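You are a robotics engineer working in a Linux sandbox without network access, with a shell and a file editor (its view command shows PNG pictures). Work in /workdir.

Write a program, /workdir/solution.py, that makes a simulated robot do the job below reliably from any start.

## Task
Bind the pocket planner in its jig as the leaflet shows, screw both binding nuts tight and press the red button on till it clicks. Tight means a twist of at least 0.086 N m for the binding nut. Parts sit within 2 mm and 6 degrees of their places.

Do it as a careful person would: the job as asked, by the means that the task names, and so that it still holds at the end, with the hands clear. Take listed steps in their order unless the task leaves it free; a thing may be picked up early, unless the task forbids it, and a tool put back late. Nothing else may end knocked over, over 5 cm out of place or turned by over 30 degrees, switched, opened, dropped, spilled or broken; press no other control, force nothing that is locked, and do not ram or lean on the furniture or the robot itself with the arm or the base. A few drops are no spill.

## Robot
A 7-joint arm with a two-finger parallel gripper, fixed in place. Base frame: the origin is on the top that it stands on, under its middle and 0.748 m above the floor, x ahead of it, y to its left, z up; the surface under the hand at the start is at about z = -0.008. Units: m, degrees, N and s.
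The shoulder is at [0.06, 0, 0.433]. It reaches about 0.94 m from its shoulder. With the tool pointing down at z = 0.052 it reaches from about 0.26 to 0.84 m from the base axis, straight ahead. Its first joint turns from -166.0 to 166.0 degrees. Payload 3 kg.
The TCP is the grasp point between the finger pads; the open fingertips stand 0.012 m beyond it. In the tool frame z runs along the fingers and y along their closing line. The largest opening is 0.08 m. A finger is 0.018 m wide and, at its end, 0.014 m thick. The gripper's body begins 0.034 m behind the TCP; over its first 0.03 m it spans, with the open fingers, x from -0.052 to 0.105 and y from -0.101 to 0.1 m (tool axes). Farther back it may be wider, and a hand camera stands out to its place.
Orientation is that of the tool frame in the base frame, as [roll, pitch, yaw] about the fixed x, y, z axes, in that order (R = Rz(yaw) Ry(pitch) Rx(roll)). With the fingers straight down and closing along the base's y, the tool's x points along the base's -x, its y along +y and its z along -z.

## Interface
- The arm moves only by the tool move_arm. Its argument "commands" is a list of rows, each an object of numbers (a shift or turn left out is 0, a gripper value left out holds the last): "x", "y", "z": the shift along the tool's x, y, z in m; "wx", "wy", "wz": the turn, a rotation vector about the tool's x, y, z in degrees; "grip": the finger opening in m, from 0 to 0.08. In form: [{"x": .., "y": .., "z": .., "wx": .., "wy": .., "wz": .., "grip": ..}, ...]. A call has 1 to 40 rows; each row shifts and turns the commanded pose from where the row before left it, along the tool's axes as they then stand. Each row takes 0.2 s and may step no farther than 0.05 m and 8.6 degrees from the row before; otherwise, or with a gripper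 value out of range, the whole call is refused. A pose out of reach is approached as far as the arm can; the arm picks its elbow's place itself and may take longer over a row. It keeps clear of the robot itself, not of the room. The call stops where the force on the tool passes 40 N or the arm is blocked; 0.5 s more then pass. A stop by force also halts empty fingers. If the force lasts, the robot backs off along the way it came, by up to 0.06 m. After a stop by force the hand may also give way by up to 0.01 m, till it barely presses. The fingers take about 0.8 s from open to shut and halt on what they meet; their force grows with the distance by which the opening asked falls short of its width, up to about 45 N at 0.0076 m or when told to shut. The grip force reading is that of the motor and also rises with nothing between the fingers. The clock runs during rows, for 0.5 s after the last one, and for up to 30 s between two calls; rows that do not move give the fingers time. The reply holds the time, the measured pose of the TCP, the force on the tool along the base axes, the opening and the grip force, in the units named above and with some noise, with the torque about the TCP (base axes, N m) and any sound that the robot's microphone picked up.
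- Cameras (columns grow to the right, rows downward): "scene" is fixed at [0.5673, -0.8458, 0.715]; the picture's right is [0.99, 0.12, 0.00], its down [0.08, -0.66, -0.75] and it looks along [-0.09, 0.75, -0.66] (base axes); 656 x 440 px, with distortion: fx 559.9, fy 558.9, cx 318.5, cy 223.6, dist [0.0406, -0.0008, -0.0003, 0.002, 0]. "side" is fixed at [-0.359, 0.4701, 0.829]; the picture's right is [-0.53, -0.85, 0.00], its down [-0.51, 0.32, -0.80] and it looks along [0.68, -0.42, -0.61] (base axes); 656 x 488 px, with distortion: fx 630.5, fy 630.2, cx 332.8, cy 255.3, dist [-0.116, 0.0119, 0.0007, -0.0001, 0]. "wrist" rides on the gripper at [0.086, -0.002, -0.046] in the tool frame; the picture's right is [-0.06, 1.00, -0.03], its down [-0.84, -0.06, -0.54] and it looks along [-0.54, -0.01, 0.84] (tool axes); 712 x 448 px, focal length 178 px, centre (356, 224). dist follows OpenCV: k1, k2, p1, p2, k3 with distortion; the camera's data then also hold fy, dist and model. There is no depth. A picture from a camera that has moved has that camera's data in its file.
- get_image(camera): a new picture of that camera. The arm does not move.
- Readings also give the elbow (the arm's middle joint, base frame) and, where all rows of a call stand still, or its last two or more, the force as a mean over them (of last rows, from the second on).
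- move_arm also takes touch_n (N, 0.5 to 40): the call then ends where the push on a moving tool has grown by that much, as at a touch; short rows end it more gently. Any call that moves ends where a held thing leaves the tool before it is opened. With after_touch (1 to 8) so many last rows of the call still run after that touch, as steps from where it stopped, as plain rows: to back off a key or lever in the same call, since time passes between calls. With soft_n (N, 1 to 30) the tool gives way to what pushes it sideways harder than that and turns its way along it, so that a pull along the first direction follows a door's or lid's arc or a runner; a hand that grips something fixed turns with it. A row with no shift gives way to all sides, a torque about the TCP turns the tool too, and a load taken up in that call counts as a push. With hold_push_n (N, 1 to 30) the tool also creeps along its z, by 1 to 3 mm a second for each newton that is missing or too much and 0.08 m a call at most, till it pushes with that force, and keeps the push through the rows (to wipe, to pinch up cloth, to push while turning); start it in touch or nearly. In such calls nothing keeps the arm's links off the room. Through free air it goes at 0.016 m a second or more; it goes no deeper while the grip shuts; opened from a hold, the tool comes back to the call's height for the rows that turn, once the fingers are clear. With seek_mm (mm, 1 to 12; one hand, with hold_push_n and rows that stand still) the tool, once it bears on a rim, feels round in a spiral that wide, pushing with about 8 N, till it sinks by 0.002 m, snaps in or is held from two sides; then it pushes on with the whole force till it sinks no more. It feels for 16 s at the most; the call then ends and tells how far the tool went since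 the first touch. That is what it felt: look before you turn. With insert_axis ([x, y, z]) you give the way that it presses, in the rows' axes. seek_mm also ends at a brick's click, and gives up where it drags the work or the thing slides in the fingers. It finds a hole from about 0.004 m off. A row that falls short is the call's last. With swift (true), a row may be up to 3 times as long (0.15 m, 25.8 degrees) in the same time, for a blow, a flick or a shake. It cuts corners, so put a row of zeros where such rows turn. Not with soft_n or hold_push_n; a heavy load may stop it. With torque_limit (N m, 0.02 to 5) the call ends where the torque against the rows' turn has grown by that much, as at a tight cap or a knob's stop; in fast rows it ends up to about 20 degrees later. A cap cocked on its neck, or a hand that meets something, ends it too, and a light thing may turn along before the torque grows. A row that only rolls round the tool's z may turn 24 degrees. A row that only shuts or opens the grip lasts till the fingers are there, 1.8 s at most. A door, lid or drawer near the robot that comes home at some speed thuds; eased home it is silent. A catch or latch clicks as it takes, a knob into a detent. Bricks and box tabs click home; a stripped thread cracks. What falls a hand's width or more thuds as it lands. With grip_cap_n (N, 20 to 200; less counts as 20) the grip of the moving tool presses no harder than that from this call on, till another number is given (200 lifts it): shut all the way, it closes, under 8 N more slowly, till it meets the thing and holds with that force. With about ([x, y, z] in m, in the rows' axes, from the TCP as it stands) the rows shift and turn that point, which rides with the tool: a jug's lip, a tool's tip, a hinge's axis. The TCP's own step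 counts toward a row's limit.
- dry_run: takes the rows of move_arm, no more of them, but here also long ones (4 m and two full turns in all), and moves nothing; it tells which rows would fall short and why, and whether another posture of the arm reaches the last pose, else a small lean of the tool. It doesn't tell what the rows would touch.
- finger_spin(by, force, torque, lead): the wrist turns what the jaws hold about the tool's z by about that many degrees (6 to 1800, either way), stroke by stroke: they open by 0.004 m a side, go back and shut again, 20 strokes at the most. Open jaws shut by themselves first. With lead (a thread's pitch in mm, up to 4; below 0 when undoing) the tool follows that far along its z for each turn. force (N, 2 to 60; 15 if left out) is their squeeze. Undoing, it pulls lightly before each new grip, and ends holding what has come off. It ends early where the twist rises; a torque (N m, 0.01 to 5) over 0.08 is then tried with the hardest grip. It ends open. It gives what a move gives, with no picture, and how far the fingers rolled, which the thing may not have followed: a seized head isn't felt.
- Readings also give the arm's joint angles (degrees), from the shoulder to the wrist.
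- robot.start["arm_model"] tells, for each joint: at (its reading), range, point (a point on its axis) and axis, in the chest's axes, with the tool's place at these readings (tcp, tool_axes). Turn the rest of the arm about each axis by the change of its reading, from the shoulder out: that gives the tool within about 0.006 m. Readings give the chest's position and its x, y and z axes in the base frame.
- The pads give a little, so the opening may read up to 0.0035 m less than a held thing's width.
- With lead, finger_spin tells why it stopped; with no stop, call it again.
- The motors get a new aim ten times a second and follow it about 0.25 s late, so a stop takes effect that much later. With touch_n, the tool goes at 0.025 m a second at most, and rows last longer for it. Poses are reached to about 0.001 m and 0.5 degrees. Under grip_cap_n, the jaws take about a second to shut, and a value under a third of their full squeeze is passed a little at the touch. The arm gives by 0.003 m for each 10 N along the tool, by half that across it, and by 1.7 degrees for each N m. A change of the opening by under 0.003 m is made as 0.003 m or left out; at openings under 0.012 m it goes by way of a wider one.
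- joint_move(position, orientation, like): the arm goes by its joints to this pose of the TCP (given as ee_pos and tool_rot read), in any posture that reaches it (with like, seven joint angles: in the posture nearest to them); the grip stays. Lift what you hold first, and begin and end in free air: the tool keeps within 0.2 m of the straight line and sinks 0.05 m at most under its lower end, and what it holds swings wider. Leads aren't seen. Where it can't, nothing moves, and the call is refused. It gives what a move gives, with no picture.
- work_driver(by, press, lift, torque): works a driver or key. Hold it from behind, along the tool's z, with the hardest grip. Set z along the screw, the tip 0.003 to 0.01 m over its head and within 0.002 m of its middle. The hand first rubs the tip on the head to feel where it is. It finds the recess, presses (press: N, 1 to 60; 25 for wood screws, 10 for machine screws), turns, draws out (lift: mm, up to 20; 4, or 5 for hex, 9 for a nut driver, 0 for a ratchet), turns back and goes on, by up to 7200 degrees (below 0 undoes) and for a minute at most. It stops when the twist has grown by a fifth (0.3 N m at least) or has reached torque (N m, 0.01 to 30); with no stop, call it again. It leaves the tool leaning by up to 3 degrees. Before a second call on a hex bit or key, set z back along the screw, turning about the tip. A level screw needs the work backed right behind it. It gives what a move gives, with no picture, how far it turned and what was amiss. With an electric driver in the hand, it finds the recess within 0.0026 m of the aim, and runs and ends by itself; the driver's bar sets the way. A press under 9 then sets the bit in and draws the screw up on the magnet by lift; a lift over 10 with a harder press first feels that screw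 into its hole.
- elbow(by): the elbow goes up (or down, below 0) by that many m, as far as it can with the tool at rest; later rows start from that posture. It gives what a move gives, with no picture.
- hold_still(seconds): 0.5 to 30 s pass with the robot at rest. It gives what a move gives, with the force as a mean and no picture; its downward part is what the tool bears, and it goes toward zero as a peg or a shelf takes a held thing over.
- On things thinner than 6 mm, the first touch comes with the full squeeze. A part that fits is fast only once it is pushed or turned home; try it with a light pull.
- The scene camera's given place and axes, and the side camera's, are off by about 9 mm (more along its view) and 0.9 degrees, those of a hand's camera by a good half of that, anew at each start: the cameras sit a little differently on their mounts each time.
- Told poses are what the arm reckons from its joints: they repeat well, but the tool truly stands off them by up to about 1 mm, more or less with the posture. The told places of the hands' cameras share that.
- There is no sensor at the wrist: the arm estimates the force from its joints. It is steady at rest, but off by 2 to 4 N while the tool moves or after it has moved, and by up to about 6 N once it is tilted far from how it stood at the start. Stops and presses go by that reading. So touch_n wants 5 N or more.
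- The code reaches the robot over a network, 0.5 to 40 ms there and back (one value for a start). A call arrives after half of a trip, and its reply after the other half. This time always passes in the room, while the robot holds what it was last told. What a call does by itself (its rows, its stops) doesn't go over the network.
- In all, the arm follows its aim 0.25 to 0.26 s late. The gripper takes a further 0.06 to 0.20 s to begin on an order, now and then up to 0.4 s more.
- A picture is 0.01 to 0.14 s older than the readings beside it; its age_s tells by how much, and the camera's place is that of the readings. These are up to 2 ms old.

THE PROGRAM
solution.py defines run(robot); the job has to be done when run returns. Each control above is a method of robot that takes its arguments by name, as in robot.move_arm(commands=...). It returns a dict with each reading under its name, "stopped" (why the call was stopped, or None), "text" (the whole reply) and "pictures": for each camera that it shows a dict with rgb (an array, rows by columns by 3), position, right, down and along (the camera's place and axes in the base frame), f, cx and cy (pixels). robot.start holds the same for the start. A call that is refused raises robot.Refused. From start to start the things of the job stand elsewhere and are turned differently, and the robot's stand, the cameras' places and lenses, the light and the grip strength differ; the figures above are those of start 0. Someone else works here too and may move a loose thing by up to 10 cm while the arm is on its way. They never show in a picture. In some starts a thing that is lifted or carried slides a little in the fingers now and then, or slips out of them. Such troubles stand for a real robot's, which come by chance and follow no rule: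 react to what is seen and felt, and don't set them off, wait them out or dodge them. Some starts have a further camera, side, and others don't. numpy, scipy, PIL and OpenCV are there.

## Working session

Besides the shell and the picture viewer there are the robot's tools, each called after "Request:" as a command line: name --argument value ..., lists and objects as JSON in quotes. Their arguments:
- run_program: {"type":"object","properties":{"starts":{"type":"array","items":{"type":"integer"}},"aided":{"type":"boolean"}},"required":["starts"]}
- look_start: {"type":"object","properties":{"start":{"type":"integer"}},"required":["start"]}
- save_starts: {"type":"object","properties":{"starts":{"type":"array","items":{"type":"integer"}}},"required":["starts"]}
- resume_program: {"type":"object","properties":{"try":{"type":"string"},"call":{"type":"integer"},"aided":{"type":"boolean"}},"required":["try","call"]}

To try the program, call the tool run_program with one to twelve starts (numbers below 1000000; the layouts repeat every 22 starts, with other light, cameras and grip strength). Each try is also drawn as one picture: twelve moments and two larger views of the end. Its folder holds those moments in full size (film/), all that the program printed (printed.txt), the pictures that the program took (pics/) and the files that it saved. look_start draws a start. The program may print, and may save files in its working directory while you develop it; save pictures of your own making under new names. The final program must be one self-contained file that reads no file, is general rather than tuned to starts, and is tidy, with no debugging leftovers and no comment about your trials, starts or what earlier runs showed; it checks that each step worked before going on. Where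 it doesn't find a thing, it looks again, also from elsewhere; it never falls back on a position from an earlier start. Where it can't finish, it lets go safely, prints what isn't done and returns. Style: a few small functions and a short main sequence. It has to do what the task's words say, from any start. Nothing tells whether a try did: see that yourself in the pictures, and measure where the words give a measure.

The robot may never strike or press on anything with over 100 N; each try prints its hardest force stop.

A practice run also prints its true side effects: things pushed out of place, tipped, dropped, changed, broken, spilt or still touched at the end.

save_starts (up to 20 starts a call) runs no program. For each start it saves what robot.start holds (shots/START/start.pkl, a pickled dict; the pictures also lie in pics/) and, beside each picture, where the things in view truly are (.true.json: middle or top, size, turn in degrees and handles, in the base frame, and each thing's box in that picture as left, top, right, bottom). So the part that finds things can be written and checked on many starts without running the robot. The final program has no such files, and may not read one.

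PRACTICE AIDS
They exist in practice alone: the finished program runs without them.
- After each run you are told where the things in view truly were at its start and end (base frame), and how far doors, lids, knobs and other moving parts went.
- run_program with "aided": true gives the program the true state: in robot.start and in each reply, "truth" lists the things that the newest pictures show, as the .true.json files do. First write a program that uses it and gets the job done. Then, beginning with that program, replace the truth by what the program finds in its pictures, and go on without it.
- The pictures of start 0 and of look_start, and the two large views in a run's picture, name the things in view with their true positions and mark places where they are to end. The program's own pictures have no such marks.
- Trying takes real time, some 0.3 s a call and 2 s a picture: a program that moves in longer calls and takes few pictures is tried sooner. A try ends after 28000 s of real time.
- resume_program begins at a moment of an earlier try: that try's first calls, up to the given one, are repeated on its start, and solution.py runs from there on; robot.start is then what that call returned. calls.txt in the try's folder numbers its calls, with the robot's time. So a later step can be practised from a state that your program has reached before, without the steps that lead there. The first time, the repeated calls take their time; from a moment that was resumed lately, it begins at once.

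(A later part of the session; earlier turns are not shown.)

```bash
cd /workdir && cat src/10_head.py src/20_models.py src/40_arm.py src/45_ground.py
```

```text
"""Bind the pocket planner: stack it in the jig, screw on the nuts, press on the button.

Every part is measured by fitting the edges of a small model to the hand camera's pictures.
Poses are 4 x 4 matrices in metres. Models are in nominal millimetres, with z up from the
part's underside; their true scale is measured together with the camera's mount.
"""
from collections import namedtuple
from contextlib import suppress
from copy import copy
from functools import cache, partial
from heapq import heappop, heappush
from itertools import chain, islice, product

import cv2
import numpy as np
from numpy.linalg import inv, norm
from scipy.optimize import linear_sum_assignment, minimize
from scipy.spatial.transform import Rotation


class Trouble(Exception):
    """A step did not work."""


# ---------------------------------------------------------------- geometry

def shift(x=0.0, y=0.0, z=0.0):
    pose = np.eye(4)
    pose[:3, 3] = x, y, z
    return pose


def turn(x=0.0, y=0.0, z=0.0):
    """The turn by a rotation vector in degrees."""
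    pose = np.eye(4)
    pose[:3, :3] = cv2.Rodrigues(np.radians([x, y, z]))[0]
    return pose


def scaled(size):
    return np.diag([size, size, size, 1])


def apply(pose, points):
    return np.asarray(points, float) @ pose[:3, :3].T + pose[:3, 3]


def place(pose):
    return pose[:3, 3]


def rotvec(pose):
    return Rotation.from_matrix(pose[:3, :3]).as_rotvec(degrees=True)


def bearing(vector):
    return np.degrees(np.arctan2(vector[1], vector[0]))


def heading(pose):
    return bearing(pose[:2, 0])


def unit(vectors):
    return vectors / (norm(vectors, axis=-1, keepdims=True) + 1e-12)


def at_height(points, z):
    return np.column_stack([points, np.full(len(points), z)])


def levelled(pose):
    return shift(*place(pose)) @ turn(z=heading(pose))


def level_at(pose, z):
    """The level plane at this height, with its origin over or under the pose."""
    return shift(*place(pose)[:2], z)


def slant(pose):
    return np.degrees(np.arccos(np.clip(pose[2, 2], -1, 1)))


def apart(first, second):
    """The level distance between two poses."""
    return norm((place(first) - place(second))[:2])


def both_ways(poses):
    return [pose @ turn(z=flip) for pose in poses for flip in (0, 180)]


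def facing(pose, other):
    """The pose turned round if that makes it head more like the other."""
    return max(both_ways([pose]), key=lambda way: way[:3, 0] @ other[:3, 0])


def match(pattern, spots):
    """The level pose, with scale, that lays most points of a pattern on the spots."""
    pattern, spots = pattern[:, :2] @ [1, 1j], spots[:, :2] @ [1, 1j]
    spin, centre = 1, spots.mean()
    for _ in range(8):
        gaps = abs(spin * pattern[:, None] + centre - spots)
        rows, columns = linear_sum_assignment(gaps ** 2)
        spin, centre = np.polyfit(pattern[rows], spots[columns], 1, w=1 / np.hypot(gaps[rows, columns], 0.008))
    return shift(centre.real, centre.imag) @ turn(z=np.angle(spin, True)) @ scaled(abs(spin))


def raised(pose, height):
    return shift(z=height) @ pose


def spun(pose, angle):
    """The pose turned about the upright through itself."""
    return shift(*place(pose)) @ turn(z=angle) @ shift(*-place(pose)) @ pose


# ---------------------------------------------------------------- models

Prism = namedtuple("Prism", "outline bottom top solid", defaults=[True])
Part = namedtuple("Part", "name colour model")


def slab(half_x, half_y, bottom, top, centre=(0, 0)):
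    return Prism(centre + np.array([(-1, -1), (1, -1), (1, 1), (-1, 1)]) * [half_x, half_y], bottom, top)


def rod(centre, radius, bottom, top):
    angles = np.radians(np.arange(0, 360, 15))
    return Prism(centre + radius * np.c_[np.cos(angles), np.sin(angles)], bottom, top)


def hole(centre, radius, top):
    return Prism(rod(centre, radius, 0, 0).outline[::-1], 0, top, False)


def punched(thickness):
    return [slab(27.75, 49.7, 0, thickness)] + [hole(post, 3.35, thickness) for post in POSTS]


def posts(bottom):
    return [prism for post in POSTS for prism in (rod(post, 2.48, bottom, 40.9), rod(post, 1.46, POST_TOP, POST_TOP))]


def guide(side_x, side_y):
    corner = [(28.9, 37), (34.4, 37), (34.4, 56.4), (17, 56.4), (17, 50.9), (28.9, 50.9)]
    return Prism((np.array(corner) * [side_x, side_y])[::side_x * side_y], -8, 5)


def middle(fitting):
    """The middle of a nut or button at this pose."""
    return apply(fitting, (0, 0, 0.006))


def tray(half_x, half_y, wall):
    return [slab(half_x, half_y, 0, 8), slab(half_x, 2.5, 8, wall, (0, half_y - 2.5))]


RISERS = list(product((-90, 0, 90), (-72, 72)))
TRAY, SMALL_TRAY = tray(132.5, 142.5, 33) + [slab(16, 36, 8, 16, riser) for riser in RISERS], tray(70, 24.5, 26)
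POSTS, STUD = [(-19, 30), (-19, -30)], (12, 0)
GUIDE_TOP, POST_SHOULDER, POST_TOP, STUD_TOP = 5, 33.4, 42.2, 37
JIG = [slab(59.55, 79.6, -25.3, -8.15), slab(22.7, 44.7, -8, 0)] + [guide(*s) for s in product((1, -1), (1, -1))]
BACK = [slab(27.75, 49.7, 0, 3)] + posts(3)
FRONT = punched(3) + [rod(STUD, 3, 3, 6.5)]
PAGE, DIVIDER = punched(4), punched(1.5)
NUT = Part("binding nut", "brass", [hole((0, 0), 2.3, 0), rod((0, 0), 4.6, 0, 4), rod((0, 0), 8.3, 4, 10.9)])
BUTTON = Part("button", "red", [hole((0, 0), 3.2, 0), rod((0, 0), 7.9, 0, 7), rod((0, 0), 6.5, 9, 9)])

# Rough tints: log of red / green, log of blue / green, a quarter of the log of brightness.
TINTS = {"cover": (-0.3, 0.3, -0.55), "page": (0.1, -0.1, -0.05), "pink": (1.05, 0.2, -0.1),
         "purple": (0.65, 0.8, -0.2), "green": (-0.6, -1.1, -0.2), "yellow": (0.3, -1.8, -0.1),
         "orange": (1.0, -1.45, -0.1)}
DIVIDERS = list(TINTS)[2:]
# The directions of those tints, in degrees, as the leaflet prints them.
INKS = {"pink": 16, "purple": 59, "green": -124, "yellow": -77, "orange": -40, "cover": 110}


# ---------------------------------------------------------------- moving

SHOULDER = np.array([0.06, 0, 0.433])
STAND_MIDDLE, STAND_HALF = (0, 0.042, 0), (0.137, 0.16, 0.087)
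DOWN = turn(x=180)
FINGERTIP = 0.012
PALM = np.array(list(product((-0.025, 0.02), (-0.1, 0, 0.1), (-0.034, -0.064))))
BODY = np.array([*PALM, *product((-0.052, 0.105), (-0.025, 0.025), (-0.034, -0.064)),
                 *product((-0.05, 0.05), (-0.05, 0.05), (-0.15, -0.27))])


def hand_at(position, yaw, lean=0.0):
    """The tool pointing down with its camera toward `yaw`; a positive lean raises the camera."""
    return shift(*position) @ turn(z=yaw) @ DOWN @ turn(y=lean)


def azimuth(pose):
    return bearing(place(pose) - SHOULDER)


def distance(pose):
    return apart(pose, shift(*SHOULDER))


def polar(angle, radius, z):
    return np.array([SHOULDER[0] + radius * np.cos(np.radians(angle)), radius * np.sin(np.radians(angle)), z])


def within(pose, near, far):
    """The pose moved toward or away from the robot until its distance is in this range."""
    spot = polar(azimuth(pose), np.clip(distance(pose), near, far), pose[2, 3])
    return shift(*spot - place(pose)) @ pose


def handy(hand):
    """Whether the hand is off the robot's stand, with the arm neither overstretched nor so folded that its wrist flips."""
    x, y, z = apply(inv(hand), SHOULDER)
    out, down = np.hypot(x, y) - 0.088, -z - 0.207
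    on_stand = (abs(apply(hand, BODY) - STAND_MIDDLE) < STAND_HALF).all(1).any()
    return 0.238 < np.hypot(out, down) < 0.718 and out > 0.76 * down and not on_stand


def strain(hand):
    """By how many centimetres the wrist is nearer to the robot or farther from it than is comfortable."""
    return max(round(100 * abs(distance(hand @ shift(z=-0.2)) - 0.52)) - 22, 0)


def fingers(opening):
    """The corners of both fingers in the tool's frame."""
    section = [(0, FINGERTIP), (0.014, FINGERTIP), (0, -0.04), (0.028, -0.04)]
    return np.array([[(x, side * (opening / 2 + y), z) for x in (-0.009, 0.009) for y, z in section]
                     for side in (1, -1)])


@cache
def underside(opening, rim):
    """Points under the palm, the camera and the fingers, each made wider by the rim."""
    boxes = [(-0.025, 0.02, 0, 0.1, -0.027), (-0.052, 0.105, 0, 0.025, -0.027)]
    boxes += [(-0.009, 0.009, opening / 2, opening / 2 + 0.0165 - 0.27 * z, z) for z in FINGERTIP - 0.008 * np.arange(5)]
    return np.array([(x, side * y, z) for x0, x1, y0, y1, z in boxes for side in (1, -1)
                     for x in np.linspace(x0 - rim, x1 + rim, int((x1 - x0) / 0.004) + 3)
                     for y in np.linspace(y0 - rim, y1 + rim, int((y1 - y0) / 0.004) + 3)])


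class Arm:
    """The robot's controls, worked by poses in the base frame."""

    def __init__(self, robot):
        self.robot, self.reply, self.calibration = robot, robot.start, Calibration()
        self.aim, self.clicks = self.pose, 0

    @property
    def pose(self):
        angles = Rotation.from_euler("xyz", self.reply["tool_rot"], degrees=True)
        return shift(*self.reply["ee_pos"]) @ turn(*angles.as_rotvec(degrees=True))

    @property
    def twisted(self):
        """Whether the forearm has rolled so far that the arm may lurch."""
        return abs(self.reply["joint angles"][4]) > 60

    def path(self, goals, step=0.04, twist=8):
        """Poses along straight lines through the goals, turning the way that the wrist has room."""
        path, wrist = [self.aim], self.reply["joint angles"][6]
        for goal in goals:
            start = path[-1]
            spin = (heading(goal) - heading(start) + 180) % 360 - 180
            wrist += azimuth(goal) - azimuth(start)
            if not -225 < wrist - spin < 135:
                spin += 360 * np.sign(wrist - spin)
            wrist -= spin
            way, rest = place(goal) - place(start), rotvec(inv(turn(z=spin) @ start) @ goal)
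            count = int(max(norm(way) / step, (abs(spin) + norm(rest)) / twist) + 0.999)
            path += [shift(*t * way) @ spun(start, t * spin) @ turn(*t * rest) for t in np.arange(1, count + 1) / count]
        return path

    def rows(self, goals, step, twist):
        path = self.path(goals, step, twist)
        steps = [inv(a) @ b for a, b in zip(path, path[1:])]
        return [dict(zip(("x", "y", "z", "wx", "wy", "wz"), map(float, [*place(s), *rotvec(s)]))) for s in steps]

    def send(self, rows, **options):
        self.reply = self.robot.move_arm(commands=rows, **options)
        self.clicks += any(sound in str(self.reply.get("heard")) for sound in ("click", "snap"))
        if self.reply["stopped"]:
            self.aim = self.pose
            if "left the tool" in self.reply["stopped"]:
                raise Trouble("it slipped out of the fingers")
        return not self.reply["stopped"]

    def try_move(self, *goals, step=0.04, twist=8, rest=0, **options):
        """Go through the goals; false if something stopped the tool on its way."""
        rows = self.rows(goals, step, twist) + [{"x": 0}] * rest
        if not all(self.send(rows[first:first + 40], **options) for first in range(0, len(rows), 40)):
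            return False
        self.aim = goals[-1]
        return True

    def move(self, *goals, **options):
        """Go through the goals in free air and come to rest."""
        arrived = self.try_move(*goals, rest=2, **options)
        miss = inv(self.aim) @ self.pose
        if not arrived or norm(place(miss)) > 0.006 or norm(rotvec(miss)) > 4:
            self.aim = self.pose
            raise Trouble(self.reply["stopped"] or "the arm fell short")

    def descend(self, *goals, legs=1):
        """Go through the goals, slowly and with an eye on the force on the last legs."""
        self.move(*goals[:-legs])
        if norm(self.aim - goals[-1]) > 1e-6:
            self.move(*goals[-legs:], step=0.005, touch_n=12)

    def pose_joints(self, goal, posture):
        """Go to the goal by the joints; false if there is no way."""
        angles = Rotation.from_matrix(goal[:3, :3]).as_euler("xyz", degrees=True).tolist()
        try:
            self.reply = self.robot.joint_move(position=place(goal).tolist(), orientation=angles, like=posture.tolist())
        except self.robot.Refused:
            say('Refused swing', self.reply["joint angles"])
            return False
        self.aim = self.pose if self.reply["stopped"] else goal
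        if self.reply["stopped"]:
            raise Trouble(self.reply["stopped"])
        return True

    def swing(self, goal):
        """Go to the goal with the elbow up and the hand turned as far as the wrist allows, by stages if need be."""
        wrist = (azimuth(goal) - heading(goal) + 405) % 360 - 225
        posture = np.array([azimuth(goal), 20, 0, 130, 0, 40, np.clip(wrist, -195, 105)])
        for _ in range(3):
            if self.pose_joints(spun(goal, wrist - posture[6]), posture):
                return
            self.pose_joints(self.aim, np.r_[azimuth(self.aim), posture[1:]] / 2 + np.array(self.reply["joint angles"]) / 2)
            say('staged', self.reply["joint angles"])
        self.move(goal)

    def feel(self, goal, force=5):
        """Creep toward the goal; false if the tool met something first."""
        return self.try_move(goal, step=0.0012, rest=1, touch_n=force)

    def sound(self, goal):
        """The height at which the tool meets something, or None. It feels twice, since joint friction can feign a touch."""
        for _ in range(5):
            height = self.pose[2, 3]
            if self.feel(goal):
                return None
            if height - self.pose[2, 3] < 0.001:
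                break
        say('    sound', _, (height - self.pose[2, 3]) * 1e3)
        return height

    def reaches(self, *goals):
        return "fall short" not in self.robot.dry_run(commands=self.rows(goals, 0.2, 30))["text"]

    def settle(self, goal):
        """Come down onto the goal from just above it until friction in the joints leaves little error."""
        lead = np.zeros(3)
        for _ in range(5):
            aim = shift(*lead[:2]) @ spun(goal, lead[2])
            self.move(raised(aim, 0.008), aim)
            error = np.r_[(place(self.pose) - place(goal))[:2], rotvec(self.pose @ inv(goal))[2]]
            say('      settle', error * [1e3, 1e3, 1])
            if norm(error[:2]) < 0.00035 and abs(error[2]) < 0.3:
                return
            lead -= 0.6 * error

    def stir(self, centre, radius=0.0024):
        """Circle round `centre` in a shrinking spiral."""
        radii = np.linspace(radius, radius / 4, 18)
        self.try_move(centre, *[shift(r * np.cos(k), r * np.sin(k)) @ centre for k, r in enumerate(radii)], centre)

    def grip(self, opening, force=20):
        self.send([{"grip": float(np.clip(opening, 0, 0.08))}], grip_cap_n=force)
        return self.reply["opening"]

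    def spin(self, angle, torque):
        """Screw a nut on by this angle at the most; true if it resisted with the torque."""
        self.reply = self.robot.finger_spin(by=angle, force=15, torque=torque, lead=0.8)
        self.aim = self.pose
        say('    spin', self.reply.get("fingers rolled"), self.reply["opening"], self.reply["joint angles"], self.reply["text"][-60:].replace("\n", " "))
        return "torque asked for" in str(self.reply["stopped"])

    def holds(self):
        """Whether the fingers squeeze something, once everything has come to rest."""
        self.reply = self.robot.hold_still(seconds=1.5)
        return self.reply["opening"] > 0.0015 and self.reply["gripper_force"] > 8

    def look(self):
        """A picture from the hand camera."""
        blocks = [apply(self.pose, block) for block in (*fingers(self.reply["opening"]), PALM[::2])]
        return View(self.robot.get_image(camera="wrist")["pictures"]["wrist"], self.calibration, blocks)


# ---------------------------------------------------------------- room on the desk

# A sheet is dragged by pressing on a spot and pulling (both in its own millimetres), or swivelled by an angle.
Drag = namedtuple("Drag", "press pull spin", defaults=[0])
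PRESSES = list(product((0, -19, 19), (0, -38, 38)))
CELL, CELLS, TIP_RADIUS, DRAG_LAG, SWIVEL_OPENING = 5, 35, 9, 2, 0.07
SLOPES = np.tan(np.radians(np.arange(-45, 46, 3)))
TILTS = np.array(list(product(SLOPES, repeat=2)))


class Ground:
    """The heights of some things on the desk, each a model and its pose."""

    def __init__(self, desk, things, mm):
        self.mm, self.grid = mm, np.full((3000, 3000), desk, np.float32)
        tops = [apply(pose, at_height(prism.outline, prism.top) * mm) for model, pose in things for prism in model]
        for top in sorted(tops, key=lambda top: top[:, 2].mean()):
            cv2.fillPoly(self.grid, [np.column_stack(self.cells(top)[::-1])], top[:, 2].mean())

    def cells(self, points):
        return tuple(np.round(1000 * points[..., axis] + 1500).astype(np.int32) % len(self.grid) for axis in (0, 1))

    def gaps(self, pose, points):
        """How far some points of a posed thing are above the ground."""
        points = apply(pose, points)
        return points[..., 2] - self.grid[self.cells(points)]

    def lows(self, pose):
        """How low a sheet's middle can lie with each of the TILTS, over each cell of a grid round its pose."""
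        x, y = CELL * (np.indices((2 * CELLS + 1,) * 2) - CELLS)
        lows = -self.gaps(levelled(pose), np.dstack([x, y, 0 * x]) * self.mm) / self.mm
        tilt = inv(levelled(pose)) @ pose
        under = (abs(x) < 28 * tilt[0, 0]) & (abs(y) < 50 * tilt[1, 1])
        lows[under] = np.minimum(lows, -(x * tilt[0, 2] + y * tilt[1, 2]) / tilt[2, 2])[under]
        lows = np.pad(lows[1:-1, 1:-1], 1, constant_values=999).astype(np.float32)
        for half, axis in (49.7, -1), (27.75, -2):
            lows = np.array([np.max([np.roll(lows, -k, axis) - float(slope) * k * CELL for k in range(-n, n + 1)], 0)
                             for slope, n in zip(SLOPES, (half / np.hypot(1, SLOPES) / CELL).astype(int))])
        return lows.reshape(-1, *x.shape)

    def drags(self, pose, possible):
        """Steady poses to which a sheet can be dragged, the easiest first, each with the first drag of the way."""
        lows = self.lows(pose)
        efforts, rests = dict(drag_efforts(lows)), np.degrees(np.arctan(TILTS[lows.argmin(0)]))
        queue, reached = [(0, CELLS, CELLS, ())], np.full(lows.shape[1:], np.inf)
        while queue:
            effort, i, j, first = heappop(queue)
            if effort > reached[i, j]:
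                continue
            if first and norm(rests[i, j]) < 20 and abs(rests[i - 1:i + 2, j - 1:j + 2] - rests[i, j]).max() < 4:
                spot = np.array([CELL * (i - CELLS), CELL * (j - CELLS), lows[:, i, j].min()]) * self.mm
                yield levelled(pose) @ shift(*spot) @ turn(rests[i, j, 1], -rests[i, j, 0]), first
            for (press, (di, dj)), costs in efforts.items():
                total = effort + 6
                for n in range(1, 9):
                    total += costs[i + (n - 1) * di, j + (n - 1) * dj]
                    drag = first or Drag(press, (n * di * CELL, n * dj * CELL))
                    if total == np.inf:
                        break
                    if n > 1 and total < reached[i + n * di, j + n * dj] and (first or possible(drag)):
                        reached[i + n * di, j + n * dj] = total
                        heappush(queue, (total, i + n * di, j + n * dj, drag))

    def swivels(self, pose, possible):
        """Poses to which a level sheet can be swivelled, each with its drag."""
        rim = at_height(list(product(range(-27, 28, 6), range(-49, 50, 7))), 0) * self.mm
        for spin in (20, -20, 35, -35, 50, -50) if slant(pose) < 3 else ():
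            gap = min(self.gaps(spun(pose, part * spin), rim).min() for part in (0.25, 0.5, 0.75, 1))
            if gap > -0.003 and possible(Drag((0, 0), (0, 0), spin)):
                yield spun(pose, 0.8 * spin), Drag((0, 0), (0, 0), spin)


def drag_efforts(lows):
    """For each press and direction, the effort of a step from each cell; endless where the sheet would catch or rear up."""
    (i, j), sines = np.indices(lows.shape[1:]), TILTS / np.hypot(1, TILTS)
    for press in PRESSES:
        pressed = lows + (sines @ press + TIP_RADIUS * norm(sines, axis=1))[:, None, None]
        tilt, height = pressed.argmin(0), pressed.min(0)
        steep = norm(TILTS[tilt], axis=2)
        for way in set(product((-1, 0, 1), repeat=2)) - {(0, 0)}:
            ahead = (i + way[0]) % len(i), (j + way[1]) % len(j)
            uphill = np.maximum(TILTS[tilt] @ way, 0)
            catches = lows[(tilt, *ahead)] - lows[tilt, i, j] > CELL * uphill + 2
            catches |= (steep[ahead] > 0.6) & (uphill > 0.2)
            risk = 6 * cv2.blur(catches.astype(float), (3, 3)) + 3 * steep + 40 * uphill + norm(press) / 150
            yield (press, way), np.where(catches, np.inf, norm(way) + risk + np.maximum(height - height[ahead] - 3, 0))


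def in_vain(drag, start, pose):
    """Whether a drag has left a sheet near its start and far short of its aim."""
    moved = inv(levelled(start)) @ pose
    done, aim = np.r_[1000 * place(moved)[:2], heading(moved)], np.r_[drag.pull, drag.spin]
    return norm(done) < 30 and abs(slant(start) - slant(pose)) < 8 and done @ aim < 0.55 * aim @ aim
```

```bash
cd /workdir && cat src/60_sheets.py src/90_main.py
```

```text
# ---------------------------------------------------------------- stacking the sheets

# A grasp pinches a width at a spot (in the sheet's millimetres, z from its face), with the hand at three angles.
Grasp = namedtuple("Grasp", "spot width side lean roll")
MARGIN, BITE, AISLE = 0.008, 0.0035, 300


def grasps(stances, rolls):
    """Ways to pinch a sheet across its width, the plainest first. A stance is an offset and a lean toward one end."""
    ways = {(side, end * offset, -end * lean * side // 90, sign * roll)
            for side, (offset, lean), roll, end, sign in product((-90, 90), stances, rolls, (1, -1), (1, -1))}
    ways = sorted(ways, key=lambda way: (way[0] / 180 + abs(np.array(way[1:])) @ [0.09, 0.14, 0.5], way))
    return [Grasp((0, offset, 0), 56, side, lean, roll) for side, offset, lean, roll in ways]


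def handles(view, sheet, pose):
    """Ways to pinch a sheet by a post, by its stud or by its tab."""
    if sheet.model is BACK:
        ways = product((0, 20, -20, 40, -40, 55), range(-180, 180, 45), POSTS)
        return [Grasp((*post, 18), 5, side, lean, 0) for lean, side, post in ways]
    if sheet.model is FRONT:
        return [Grasp((*STUD, 2.5), 6, side, 0, 0) for side in range(-90, 270, 30)]
    ways = product((0, 10, 20), (0, 4, -4), (-90, 90)) if sheet.model is DIVIDER else ()
    return [Grasp((see_tab(view, pose), -60.5, 0), 11, side, -lean * side // 90, roll) for lean, roll, side in ways]


NEAT_STANCES = [(0, 0), (12, 0), (23, 0), (23, 10), (23, 20)]
NEAT_GRASPS = grasps(NEAT_STANCES, (0, 4, 8))
ROUGH_GRASPS = grasps(NEAT_STANCES + [(42, 0), (42, 10), (42, 20), (42, 35)], (0, 4, 8, 13))
DITHER = np.array([(0, 0), (0, 0), (1, 0), (-0.5, 0.9), (-0.5, -0.9), (0, 0), (-1, 0), (0.5, 0.9), (0.5, -0.9),
                   (1.5, 0.9), (-1.5, 0.9), (0, -1.7), (0, 1.7), (1.5, -0.9), (-1.5, -0.9)]) * 0.0007


class Handler:
    """What the handling of all parts has in common."""

    def __init__(self, work):
        self.work, self.arm, self.origin, self.smooth, self.blocked = work, work.arm, None, True, []

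    def span(self, width):
        """The opening with which the fingers go round something of this width."""
        return width * self.work.mm + MARGIN

    def pinch(self, part, hand, narrowest, widest):
        """Go down to the pose by feel and shut the fingers on a part; false if they are blocked."""
        if self.arm.try_move(hand @ shift(z=-0.012), step=0.005, rest=2, touch_n=9):
            self.arm.feel(hand)
        if self.arm.pose[2, 3] - hand[2, 3] > 0.0028:
            say('    blocked', (self.arm.pose[2, 3] - hand[2, 3]) * 1e3)
            self.blocked.append(hand)
            self.arm.try_move(hand @ shift(z=-0.03))
            return False
        self.origin = self.arm.aim
        if not narrowest < self.arm.grip(0) / self.work.mm < widest:
            self.blocked.append(hand)
            self.arm.grip(widest * self.work.mm)
            raise Trouble(f"the fingers missed the {part.name}")
        self.blocked.clear()
        return True

    def look_down(self, part, held):
        """Measure the held part and the jig, going higher if the jig isn't where it was."""
        for rise in 0.05, 0.12, None:
            view = self.arm.look()
            held = self.see_held(view, part, held)
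            if self.work.see_jig(view):
                return held
            if rise:
                self.work.carry(hand_at(place(self.arm.aim) + [0, 0, rise], heading(self.arm.aim), 150 * rise))
        raise Trouble("the jig is not to be seen")

    def put_down(self, hand):
        if apart(self.arm.aim, hand) > 0.003:
            self.work.carry(raised(hand, 0.012))
        self.arm.feel(hand)
        self.release()

    def release(self):
        self.arm.grip(self.arm.reply["opening"] + MARGIN)
        self.arm.try_move(raised(self.arm.aim, 0.045), step=0.02)

    def let_go(self):
        """Lay what is still held back where it came from, or else on what is below it."""
        for back in True, False:
            with suppress(Trouble):
                if self.arm.holds():
                    self.put_down(self.origin if back and self.origin is not None else raised(self.arm.aim, -0.2))
        self.arm.grip(max(self.arm.reply["opening"], 0.025))

    def persist(self, part, attempt, done):
        """Repeat an attempt until it is found done; a lost part is sought first where the hand last had it."""
        for _ in range(6):
            try:
                say('==', part.name)
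                self.origin, self.smooth = None, False
                attempt()
                self.smooth = True
            except Trouble as trouble:
                say('TROUBLE', trouble)
                print(f"{part.name}: {trouble}")
                self.let_go()
            last = level_at(self.arm.pose, self.work.desk + 0.03)
            if done():
                return
            if self.origin is not None:
                self.work.loose.insert(0, (part.colour, last))
        raise Trouble(f"the {part.name} is not in its place")


class Stacker(Handler):
    """Fetches the sheets and lays them in the jig."""

    def __init__(self, work):
        super().__init__(work)
        self.handles, self.dragged, self.slides = [], [], iter(())

    def recognise(self, view, sheet, expected):
        """The pose of a sheet of this kind near where it is expected, be it level or leaning on something."""
        work, fits = self.work, []
        others = [pose for colour, pose in work.loose if pose is not expected and colour != "cover" and work.on_riser(pose)]

        def alike(pose):
            tint, patchy = sheet_tint(view, pose)
            known = any(apart(pose, other) < 0.01 for other in others) or work.in_stack(pose)
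            return patchy < 0.3 and sheet.colour in work.colours_of(tint) and not known

        planes = [levelled(expected)] + [level_at(expected, work.desk + z) for z in np.arange(6) * 0.014]
        planes += [level_at(expected, work.desk + 0.02) @ turn(z=heading(work.jig) + yaw) @ turn(y=tilt) @ shift(z=z)
                   for z, tilt, yaw in product((0, 0.02, -0.02, 0.04, -0.04), (22, 45), range(0, 360, 45))]
        for number, plane in enumerate(planes):
            guesses = [expected] * (number == 0) + search(view, PAGE, plane, 0.12, 8)
            for guess in islice(filter(alike, guesses), 3):
                rough = max((fit([view], sheet.model[:1], guess @ turn(*tilt), tilt=15, reach=8)
                             for tilt in ((0, 0), (14, 0), (-14, 0), (0, 14), (0, -14))), key=quality)
                found = max((fit([view], sheet.model, pose, tilt=10) for pose in both_ways([rough.pose])), key=quality)
                if found.body > 0.55 and found.detail > 0.45 and quality(found) > 1.2 and alike(found.pose):
                    fits.append((quality(found) - 4 * apart(found.pose, expected), found.pose))
            if any(score > 1.55 - 0.012 * number for score, _ in fits):
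                break
        say('    recognise', number, sorted({(int(s * 20) * 5, int(apart(p, expected) * 200) * 5, int(slant(p) / 5) * 5) for s, p in fits})[::-1][:3])
        return max(fits, key=lambda entry: entry[0])[1] if fits else None

    def measure(self, view, sheet, expected):
        """The sheet's pose, or None; one that has moved is confirmed in two more views. Maps the ground round it."""
        work, views = self.work, [view]
        if (pose := self.recognise(view, sheet, expected)) is None:
            return None
        if not work.on_riser(pose) or apart(pose, expected) > 0.015:
            views = work.two_views(pose) + views
            guesses = both_ways([pose] + [raised(levelled(pose), z) for z in (0, -0.006, 0.006)])
            found = max((fit(views, sheet.model, guess, tilt=15, reach=8) for guess in guesses), key=quality)
            say('    measure', err(found.pose, pose), found.body, found.detail)
            if quality(found) < 1.15:
                return None
            pose = found.pose
        taken = min(work.loose, key=lambda entry: (entry[0] != sheet.colour, apart(entry[1], pose)))
        work.loose = [entry for entry in work.loose if entry is not taken]
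        work.see_ground([view.without([(sheet.model, pose)]) for view in views])
        self.handles = handles(views[0], sheet, pose)
        return pose

    def find(self, sheet):
        """Look for a sheet where its kind was last seen, and over the whole desk if it isn't there."""
        work = self.work
        self.arm.grip(0.08)
        last = [entry for entry in work.loose if entry[0] == sheet.colour][:1]
        for swing, side in (0, 60), (10, -60), (None, 120):
            for expected in [pose for colour, pose in work.loose if colour == sheet.colour]:
                for yaw in None, azimuth(expected) + side:
                    if (pose := self.measure(work.view_of(expected, yaw), sheet, expected)) is not None:
                        return pose
            if swing is not None:
                seen = work.sheets_in(work.overview(swing))
                work.loose = [(colour, found.pose) for found, tint in seen for colour in work.colours_of(tint)] + last
        raise Trouble(f"the {sheet.name} is not to be seen")

    def hand_for(self, sheet, pose, grasp):
        """The tool's pose for a grasp, with the shallower finger reaching BITE below its spot."""
        mm = self.work.mm
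        hand = (pose @ shift(*np.add(grasp.spot, (0, 0, sheet.model[0].top)) * mm) @ turn(z=grasp.side) @ DOWN
                @ turn(y=grasp.lean) @ turn(x=grasp.roll) @ shift(z=-FINGERTIP))
        return raised(hand, abs(pose[:3, 2] @ hand[:3, :2]) @ [0.006, -grasp.width * mm / 2] - BITE)

    def bites(self, sheet, pose, grasp, hand):
        """Whether what the sheet lies on lets the fingers down far enough."""
        corners = np.vstack([prism_corners(prism) for prism in sheet.model]) * self.work.mm
        lifted = self.work.ground.gaps(pose, corners[:4]).min() > 0.004
        floor = apply(pose, corners)[:, 2].min() - 0.007 * lifted
        bite = BITE + apply(hand, fingers(self.span(grasp.width)))[..., 2].min() - floor
        return bite > (0.0022 if grasp.roll else 0.0012) and apply(inv(hand) @ pose, corners)[:, 2].min() > -0.036

    def plan(self, sheet, pose, rims=(0.002, -0.001)):
        """A grasp, roomy if possible, that takes the sheet to the jig or else to a free riser; gives the riser too."""
        work, free = self.work, both_ways(self.work.free_risers())
        neat = [grasp for grasp in NEAT_GRASPS if abs(grasp.roll) < 5 or work.stack < 10]
        for (choices, risers), rim in product(((neat, [None]), (ROUGH_GRASPS + self.handles, free)), rims):
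            for grasp in choices:
                hand, opening = self.hand_for(sheet, pose, grasp), self.span(grasp.width)
                if (all(apart(hand, other) > 0.03 for other in self.blocked) and work.has_room(hand, opening, rim)
                        and self.bites(sheet, pose, grasp, hand) and work.can_reach(hand)):
                    for riser in risers:
                        goal = (work.stack_pose(work.stack) if riser is None else riser) @ inv(pose) @ hand
                        at_ease = riser is not None or handy(goal @ turn(0.6 * grasp.roll, 0.6 * grasp.lean))
                        if at_ease and work.has_room(goal, opening) and work.can_carry(hand, goal):
                            say('  plan', grasp, rim * 1e3, 'r', distance(pose), 'tilt', np.degrees(pose[2, :2]), 'z', (pose[2, 3] - self.work.desk) / self.work.mm, '' if riser is None else 'ROUGH')
                            return grasp, riser
        return None

    def pick(self, sheet, pose, grasp):
        """Pinch the sheet after a last look at it; gives its pose in the tool's frame, or None if blocked."""
        hand = self.hand_for(sheet, pose, grasp)
        self.work.visit(hand @ shift(*place(inv(hand) @ backed(hand, 0.045)) * [1, 0, 1]))
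        self.arm.grip(self.span(grasp.width))
        found = fit([self.arm.look()], sheet.model, pose, rise=0.002, tilt=2)
        say('    hover', err(found.pose, pose), found.body, found.detail)
        if found.body < 0.6:
            self.blocked.append(hand)
        elif self.pinch(sheet, self.hand_for(sheet, found.pose, grasp), 0.88 * grasp.width - 3.4, grasp.width + 6):
            return inv(self.arm.pose) @ found.pose
        return None

    def make_room(self, pose, way):
        """Slide a tray some way off the jig if the sheet lies between them; false if that is of no use."""
        work = self.work
        index = min((0, 1), key=lambda index: apart(work.trays[index][1], pose))
        on_tray, on_jig = ((inv(levelled(thing)) @ pose)[0, 3] / work.mm for thing in (work.trays[index][1], work.jig))
        return abs(on_tray) > 105 and 55 < abs(on_jig) < AISLE - abs(on_tray) and work.slide_tray(index, (-np.sign(on_tray) * way, 0))

    def way_out(self, sheet, pose):
        """The first drag toward a place where the sheet can be pinched; not one that has been to no avail."""
        work = self.work
        vain = [drag for drag, start in self.dragged if in_vain(drag, start, pose)]

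        def possible(drag):
            return (all(norm(unit(np.r_[drag.pull, drag.spin]) - unit(np.r_[other.pull, other.spin])) > 0.1 for other in vain)
                    and (sheet.model is not BACK or drag.press[0] > 0 or not drag.press[1])
                    and any(work.strokes(raised(pose, sheet.model[0].top * work.mm), drag)))

        for rim in 0.004, 0.001:
            for goal, drag in chain(work.ground.swivels(pose, possible), islice(work.ground.drags(pose, possible), 400)):
                if (drag.spin or apart(goal, pose) > 0.009 * max(len(vain), 1)) and self.plan(sheet, goal, [rim]):
                    say('  drag', tuple(drag), 'to', err(goal, levelled(pose)), 'tilt', np.degrees(pose[2, :2]), 'z', (pose[2, 3] - self.work.desk) / self.work.mm)
                    self.dragged.append((drag, pose))
                    return drag
        self.blocked.clear()
        self.dragged.clear()
        raise Trouble(f"the {sheet.name} is hemmed in")

    def free(self, sheet, pose):
        """Make room round a sheet that can't be pinched, or drag it to where there is some."""
        self.work.note_homes()
        way = next(self.slides, 0)
        if way and self.make_room(pose, way):
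            self.dragged.clear()
        else:
            self.work.drag(raised(pose, sheet.model[0].top * self.work.mm), self.way_out(sheet, pose))

    def see_held(self, view, sheet, held):
        """Measure anew how the sheet sits in the fingers, and blot it out of the view."""
        hand = self.arm.pose
        found = fit([view], sheet.model, hand @ held, tilt=5)
        for slide, dip in product((0, 0.008, -0.008), (0, 12, -12, 24, -24)) if found.body < 0.8 else ():
            other = fit([view], sheet.model, hand @ shift(slide) @ turn(y=dip) @ held, tilt=15, reach=12)
            edge_on = (inv(other.pose) @ view.pose)[2, 3] < 0.016
            if other.body > max(found.body + 0.1, 0.75) and abs(other.pose[:3, 0] @ hand[:3, 1]) > 0.96 and not edge_on:
                found = other
        say('    held', err(inv(hand) @ found.pose, held), found.body, found.detail)
        if found.body < 0.4:
            raise Trouble(f"the {sheet.name} is not seen in the fingers")
        for prism in slab(28, 59, 0, sheet.model[0].top), *sheet.model:
            view.paint(view.hidden, apply(found.pose, prism_corners(prism) * self.work.mm), 5)
        return inv(hand) @ found.pose

    def fetch(self, sheet):
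        """Get the sheet into a neat grasp; if it lies awkwardly, by way of a free riser or after dragging it."""
        work = self.work
        for _ in range(8):
            pose = self.find(sheet)
            work.loose.insert(0, (sheet.colour, pose))
            grasp, riser = self.plan(sheet, pose) or (None, None)
            if grasp is None:
                self.free(sheet, pose)
            elif (held := self.pick(sheet, pose, grasp)) is not None:
                work.loose.pop(0)
                if riser is None:
                    return held
                self.arm.move(raised(self.arm.aim, 0.012), backed(self.arm.aim, 0.035))
                self.put_down(riser @ inv(self.see_held(self.arm.look(), sheet, held)))
                work.loose.insert(0, (sheet.colour, riser))
        raise Trouble(f"the {sheet.name} can't be taken")

    def line_up(self, sheet, held, height, dither):
        """Hold the sheet level and exactly over its place; gives how it sits in the fingers."""
        for _ in range(4):
            self.arm.settle(shift(*dither) @ self.work.stack_pose(height) @ inv(held))
            held = self.look_down(sheet, held)
            miss = inv(shift(*dither) @ self.work.stack_pose(height)) @ self.arm.pose @ held
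            say('    lined', err(miss, np.eye(4)))
            if norm(place(miss)[:2]) < 0.0005 and norm(rotvec(miss)) < 1:
                break
        return held

    def lower(self, held):
        """Lower the sheet to the stack, easing it past the guides and the posts' shoulders; false if it is blocked."""
        work, arm = self.work, self.arm
        tips = apply(arm.pose, fingers(arm.reply["opening"])[:, ::4].reshape(-1, 3))[:, 2].min()
        bottom = min((arm.pose @ held)[2, 3], tips if work.stack else tips + 0.007)
        goal = raised(arm.aim, work.stack_pose(work.stack + 0.3)[2, 3] - bottom)
        for _ in range(5):
            arm.feel(goal)
            left, height = arm.pose[2, 3] - goal[2, 3], work.height_of(arm.pose @ held)
            say('    lower left', left * 1e3, 'height', height)
            if left < (0.0023 if work.stack else 0.0008) and height < POST_SHOULDER - 1.1:
                return True
            if height > POST_TOP - 4:
                return False
            arm.stir(raised(goal, max(left - 0.001, 0)))
        return left < 0.0023

    def lay(self, sheet, held):
        """Carry the sheet to the jig and lower it between the guides or onto the posts."""
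        entry = POST_TOP if self.work.stack else GUIDE_TOP
        self.work.carry(self.work.stack_pose(60) @ inv(held))
        held = self.look_down(sheet, held)
        self.work.carry(self.work.stack_pose(60) @ inv(held))
        for dither in DITHER:
            held = self.line_up(sheet, held, entry + 4, dither)
            above = self.arm.aim
            if self.lower(held):
                held = self.see_held(self.arm.look(), sheet, held)
                miss = inv(self.work.stack_pose(self.work.stack)) @ self.arm.pose @ held
                say('    down', err(miss, np.eye(4)))
                if slant(miss) < (3 if self.work.stack else 1.7):
                    return self.release()
            self.arm.move(raised(self.arm.aim, above[2, 3] - self.arm.aim[2, 3]), step=0.005)
        raise Trouble(f"the {sheet.name} does not go into its place")

    @patient
    def check(self, sheet):
        """Whether the sheet lies flat in its place; notes where the posts stand in the jig."""
        work, top = self.work, self.work.stack + sheet.model[0].top
        view = work.view_of(work.jig, heading(work.jig) - 90)
        work.see_jig(view)
        found = fit([view], sheet.model, work.stack_pose(work.stack), tilt=5, reach=4)
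        miss = inv(work.stack_pose(work.stack)) @ found.pose
        standing = fit([view], posts(top), work.stack_pose(0), rise=0, reach=2)
        say('    check', err(miss, np.eye(4)), found.body, found.detail, np.sort([norm(t - sheet_tint(view, found.pose)[0]) for t in work.tints.values()])[:2], 'posts', err(standing.pose, work.jig)[[0, 1, 5]], standing.body, standing.detail)
        colours = work.colours_of(sheet_tint(view, found.pose)[0])
        say('    colours', colours)
        if found.body < 0.78 or norm(place(miss)[:2]) > 0.004 or abs(heading(miss)) > 3:
            return False
        if sheet.colour not in colours and not self.smooth:
            return False
        if top < 24 and standing.detail > 0.45 and apart(standing.pose, work.jig) < 0.0013:
            change, trust = inv(work.stack_pose(0)) @ standing.pose, 0.4 if work.stack else 1
            work.seat = work.seat @ shift(*trust * place(change)) @ turn(z=trust * heading(change))
        if self.smooth and sheet.colour in colours and miss[2, 3] < 0.002 and slant(miss) < 2:
            return True
        spot = work.stack_pose(top) @ shift(-0.012)
        felt = (work.touch(place(spot), heading(self.arm.aim), rub=True) - spot[2, 3]) / work.mm
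        say('    tamp', felt)
        return -0.8 - 0.3 * sheet.model[0].top < felt < 1.5

    def add(self, sheet):
        self.slides = iter((40, 40, 40, 70, 70, 70))
        self.persist(sheet, lambda: self.lay(sheet, self.fetch(sheet)), lambda: self.check(sheet))
        self.work.stack += sheet.model[0].top
        self.work.tidy()


# ---------------------------------------------------------------- the job

def steps(work, order):
    """The names and actions of the job's steps, for this order of the dividers."""
    stacker, fitter = Stacker(work), Fitter(work)
    sheets = [Part("back cover", "cover", BACK)]
    for colour in order:
        sheets += [Part("page block", "page", PAGE), Part(f"{colour} divider", colour, DIVIDER)]
    for sheet in sheets + [Part("front cover", "cover", FRONT)]:
        yield sheet.name, partial(stacker.add, sheet)
    for post in POSTS:
        yield NUT.name, partial(fitter.fix, NUT, post, POST_TOP, fitter.tighten)
    yield BUTTON.name, partial(fitter.fix, BUTTON, STUD, STUD_TOP, fitter.press)


def run(robot):
    arm = Arm(robot)
    work, to_do = Workplace(arm), [("the whole job", None)]
    try:
        to_do = list(steps(work, work.survey()))
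        while to_do:
            to_do[0][1]()
            to_do.pop(0)
            say('STATE' if len(to_do) == 3 else 'st', repr([a.tolist() for a in (work.jig, work.leaflet, work.seat, work.arm.calibration.mount)] + [float(work.mm), work.stack]))
        print("The planner is bound.")
    except (Trouble, robot.Refused) as trouble:
        print(f"Stopped, because {trouble}. Not done:", ", ".join(name for name, _ in to_do))
    with suppress(Trouble, robot.Refused):
        arm.grip(max(arm.reply["opening"], 0.03))
        arm.move(raised(arm.aim, 0.04), aloft(raised(arm.aim, 0.04)))
```

```bash
cd /workdir && ls runs/042_start145; cat lg.sh; grep -n "" runs/042_start145/log.txt | awk -F: '$1>=0' | grep -n "== front cover" | head; wc -l runs/042_start145/log.txt
```

```text
calls.txt
film
film.png
log.pkl
log.txt
pics
printed.txt
solution.py
#!/bin/sh
# lg.sh RUN from to [width]
awk -v a=$2 -v b=$3 '{n=substr($1,2)+0} /^\[/ && n>=a && n<=b' runs/$1/log.txt | sed 's/ @.*//' | grep -vE 'settle|as much as|  jig |lined|check|\] st |STATE' | sed -E 's/ +/ /g; s/(side|offset|lean|roll|skew)=//g' | cut -c1-${4:-140}
389:389:[574] == front cover @13.8m cpu 0.9m
632:632:[775] == front cover @17.5m cpu 0.9m
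769:769:[904] == front cover @20.0m cpu 0.9m
1005:1005:[1097] == front cover @23.3m cpu 1.0m
1217:1217:[1273] == front cover @26.4m cpu 1.0m
1429:1429:[1447] == front cover @29.3m cpu 1.1m
1629 runs/042_start145/log.txt
```

```bash
cd /workdir && sed -n '340,470p' runs/042_start145/log.txt | grep -v settle | sed 's/ @.*//' | sed -E 's/ +/ /g' | cut -c1-150
```

```text
[525] held [ 0.32 -0.06 -0.03 -0.07 -0.13 0. ] 0.9661 0.9636
[525] jig [ 0.27 -0.14 0. -0.04] 0.875 0.75
[525] lined [-0.39 0.45 -0.73 0.08 0.07 -0.35]
[529] held [-0.1 0.13 0.13 0.03 -0.03 -0.01] 0.9576 0.9455
[529] jig [-0.23 -0.06 0. -0.01] 0.9076 0.65
[529] lined [ 0.21 0.2 -0.9 0.11 0.04 0.15]
[530] STOP move_arm stopped in row 6: the force on the tool changed by as much as was asked; the commanded pose now lies on the row's line, as far alo
[530] lower left 14.78 height 41.89
[535] held [-0.17 -0.27 -0.32 -0.18 0.11 0.01] 0.9664 0.9455
[535] jig [-0.05 -0.01 0. 0.11] 0.8083 0.75
[535] lined [-0.12 0.02 -0.42 -0.06 0.15 0.05]
[536] STOP move_arm stopped in row 14: the force on the tool changed by as much as was asked; the commanded pose now lies on the row's line, as far al
[536] lower left 7.192 height 32.96
[538] lower left 0.2917 height 25.71
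[539] held [ 0.22 0.19 0.2 -0.09 -0.15 -0.03] 0.8814 0.6545
[539] down [ 0.39 -0.46 0.87 -0.15 0. 0.02]
[543] jig [ 0.36 -1.08 0. -0.07] 0.8632 0.55
[543] check [ 0.5 0.46 0.72 -0.27 0.19 -0.12] 1 0.9167 [0.02 0.83] posts [0.47 1.46 0.5 ] 0.5455 0.8627
[543] colours ['page']
[543] st [[[0.990200642941302, 0.13965202010222671, 0.0, 0.48968648073226084], [-0.13965202010222671, 0.9902006429413021, 0.0, 0.2765934892079711], [0
[543] == orange divider
[548] recognise 0 [(195, 0, 0)]
[548] tray 1 [-50.48 -1.16 -0.5 ] 0.4307 0.5604
[548] tray 2 [-106.5 45.97 -0.04] 0.361 0.4894
[550] plan Grasp(spot=(0, 0, 0), width=56, side=-90, lean=0, roll=0) 2 r 0.6808 tilt [-0.36 -0.21] z 16.97 
[556] hover [ 0.02 -0.36 0.06 0.15 -0.19 -0.1 ] 0.918 1
[562] held [ 0.01 0.31 -0.12 -0.13 -0.21 0.04] 0.9468 0.875
[562] jig [0.18 0.96 0. 0.1 ] 0.9147 0.55
[566] held [ 0.03 0.21 0.13 0.05 -0. 0.02] 0.9175 0.8333
[566] jig [-0.11 -0.03 0. 0.12] 0.8134 0.65
[566] lined [ 0.24 0.11 0.24 -0.14 -0.15 -0.31]
[567] STOP move_arm stopped in row 13: the force on the tool changed by as much as was asked; the commanded pose now lies on the row's line, as far al
[567] lower left 2.353 height 33.55
[569] lower left 0.3531 height 31.45
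[570] held [-0.02 -0.3 -0.16 0.04 0.02 -0.03] 0.9574 0.7292
[570] down [-0.3 -0.6 2.17 0.2 0.27 0.16]
[574] jig [-0.12 -0.8 0. -0.36] 0.8947 0.35
[574] check [-0.81 0.07 0.26 -0.42 0.29 -0.43] 0.9836 0.8333 [0.15 0.75] posts [-0.08 1.31 0.88] 0.3478 0.9107
[574] colours ['orange']
[574] st [[[0.9898687802468411, 0.14198520307634527, 0.0, 0.4896578485227575], [-0.14198520307634532, 0.9898687802468412, 0.0, 0.2767291185517201], [0
[574] == front cover
[579] recognise 0 [(160, 0, 0)]
[579] tray 0 [0.51 0.95 0.46] 0.6411 0.6942
[581] plan Grasp(spot=(0, 0, 0), width=56, side=-90, lean=0, roll=0) 2 r 0.3279 tilt [-0.33 0.74] z 17.47 
[587] hover [-0.09 0.27 -0.57 -1.09 0.11 -0. ] 0.9918 0.6623
[593] held [ 0.48 0.01 0.05 0.09 -0.13 0.13] 0.9576 0.7204
[593] jig [ 18.86 -19.48 0. 90.04] 0.746 0.3488
[599] held [-0.2 -0.35 -0.12 0. -0.03 0. ] 0.9658 0.6559
[599] jig [-19.88 -18.79 0. 90.24] 0.971 1
[599] lined [-19.39 19.29 -0.38 0.21 -0.14 89.64]
[605] held [-0.04 -0.05 0.02 -0.02 0.22 0.03] 0.9829 0.7204
[605] jig [-0.42 -1.43 0. 0.29] 0.9421 0.1
[605] lined [-0.02 1.07 0.44 0.13 0.2 -0.42]
[611] held [-0.05 0.12 -0.07 0.01 0.05 0.03] 0.9744 0.7204
[611] jig [-0.29 0.16 0. -0.02] 0.9256 0
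[611] lined [0.2 0.42 0.47 0.13 0.24 0.13]
[612] STOP move_arm stopped in row 6: the force on the tool changed by as much as was asked; the commanded pose now lies on the row's line, as far alo
[612] lower left 10.86 height 42.49
[617] held [ 0.11 -0.29 -0.04 0. -0.09 0.02] 0.9658 0.7097
[617] jig [ 0.14 1.01 0. -0.14] 0.872 0.3
[617] lined [ 0.16 -0.97 -0.38 0.24 -0.25 -0.12]
[622] held [-0.02 0.31 0.32 -0. 0.01 -0. ] 0.9744 0.6882
[622] jig [-0.07 -0.84 0. 0.13] 0.9417 0.25
[622] lined [ 0.25 1.5 -0.05 0.24 -0.24 -0.25]
[626] held [ 0.09 -0.41 -0.12 0.01 -0.1 0.01] 0.9658 0.6774
[626] jig [ 0.16 0.69 0. -0.09] 0.8902 0.4
[626] lined [ 0.14 -0.91 -0.17 0.25 -0.34 -0.14]
[631] held [-0.15 0.36 -0.13 -0.02 0.07 -0.01] 0.9573 0.7527
[631] jig [-0.14 -0.85 0. 0.09] 0.8926 0.2
[631] lined [ 0.23 1.46 -0.21 -0.07 0.03 -0.23]
[632] STOP move_arm stopped in row 5: the force on the tool changed by as much as was asked; the commanded pose now lies on the row's line, as far alo
[632] lower left 10.16 height 42.41
[635] held [ 0.35 0.13 0.37 -0.03 0.04 0.02] 0.9746 0.7634
[635] jig [-0.1 0.31 0. 0.04] 0.8062 0.15
[635] lined [ 0.16 -0.1 0.57 -0.1 -0.02 0.25]
[636] STOP move_arm stopped in row 5: the force on the tool changed by as much as was asked; the commanded pose now lies on the row's line, as far alo
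[636] lower left 10.57 height 42.91
[639] held [-0.17 -0.24 -0.09 -0.11 0.06 0.04] 0.9658 0.7204
[639] jig [ 0.2 0.8 0. -0.19] 0.9455 0.45
[639] lined [-0.59 -1.03 -0.42 -0.11 0.14 -0.02]
[641] held [-0.25 0.1 -0.2 0. -0.01 -0.06] 0.9829 0.7204
[641] jig [-0.28 -0.03 0. 0.04] 0.9 0.4
[641] lined [-0.2 0.22 -0.32 0.29 -0.28 -0.12]
[642] STOP move_arm stopped in row 6: the force on the tool changed by as much as was asked; the commanded pose now lies on the row's line, as far alo
[642] lower left 10.3 height 42.71
[645] held [ 0.26 0.2 -0.11 -0.2 -0.24 0.01] 0.9407 0.7419
[645] jig [ 0.38 -0.88 0. 0.04] 0.9421 0.05
[645] lined [-0.35 0.86 -0.53 -0.31 -0.11 -0.15]
```

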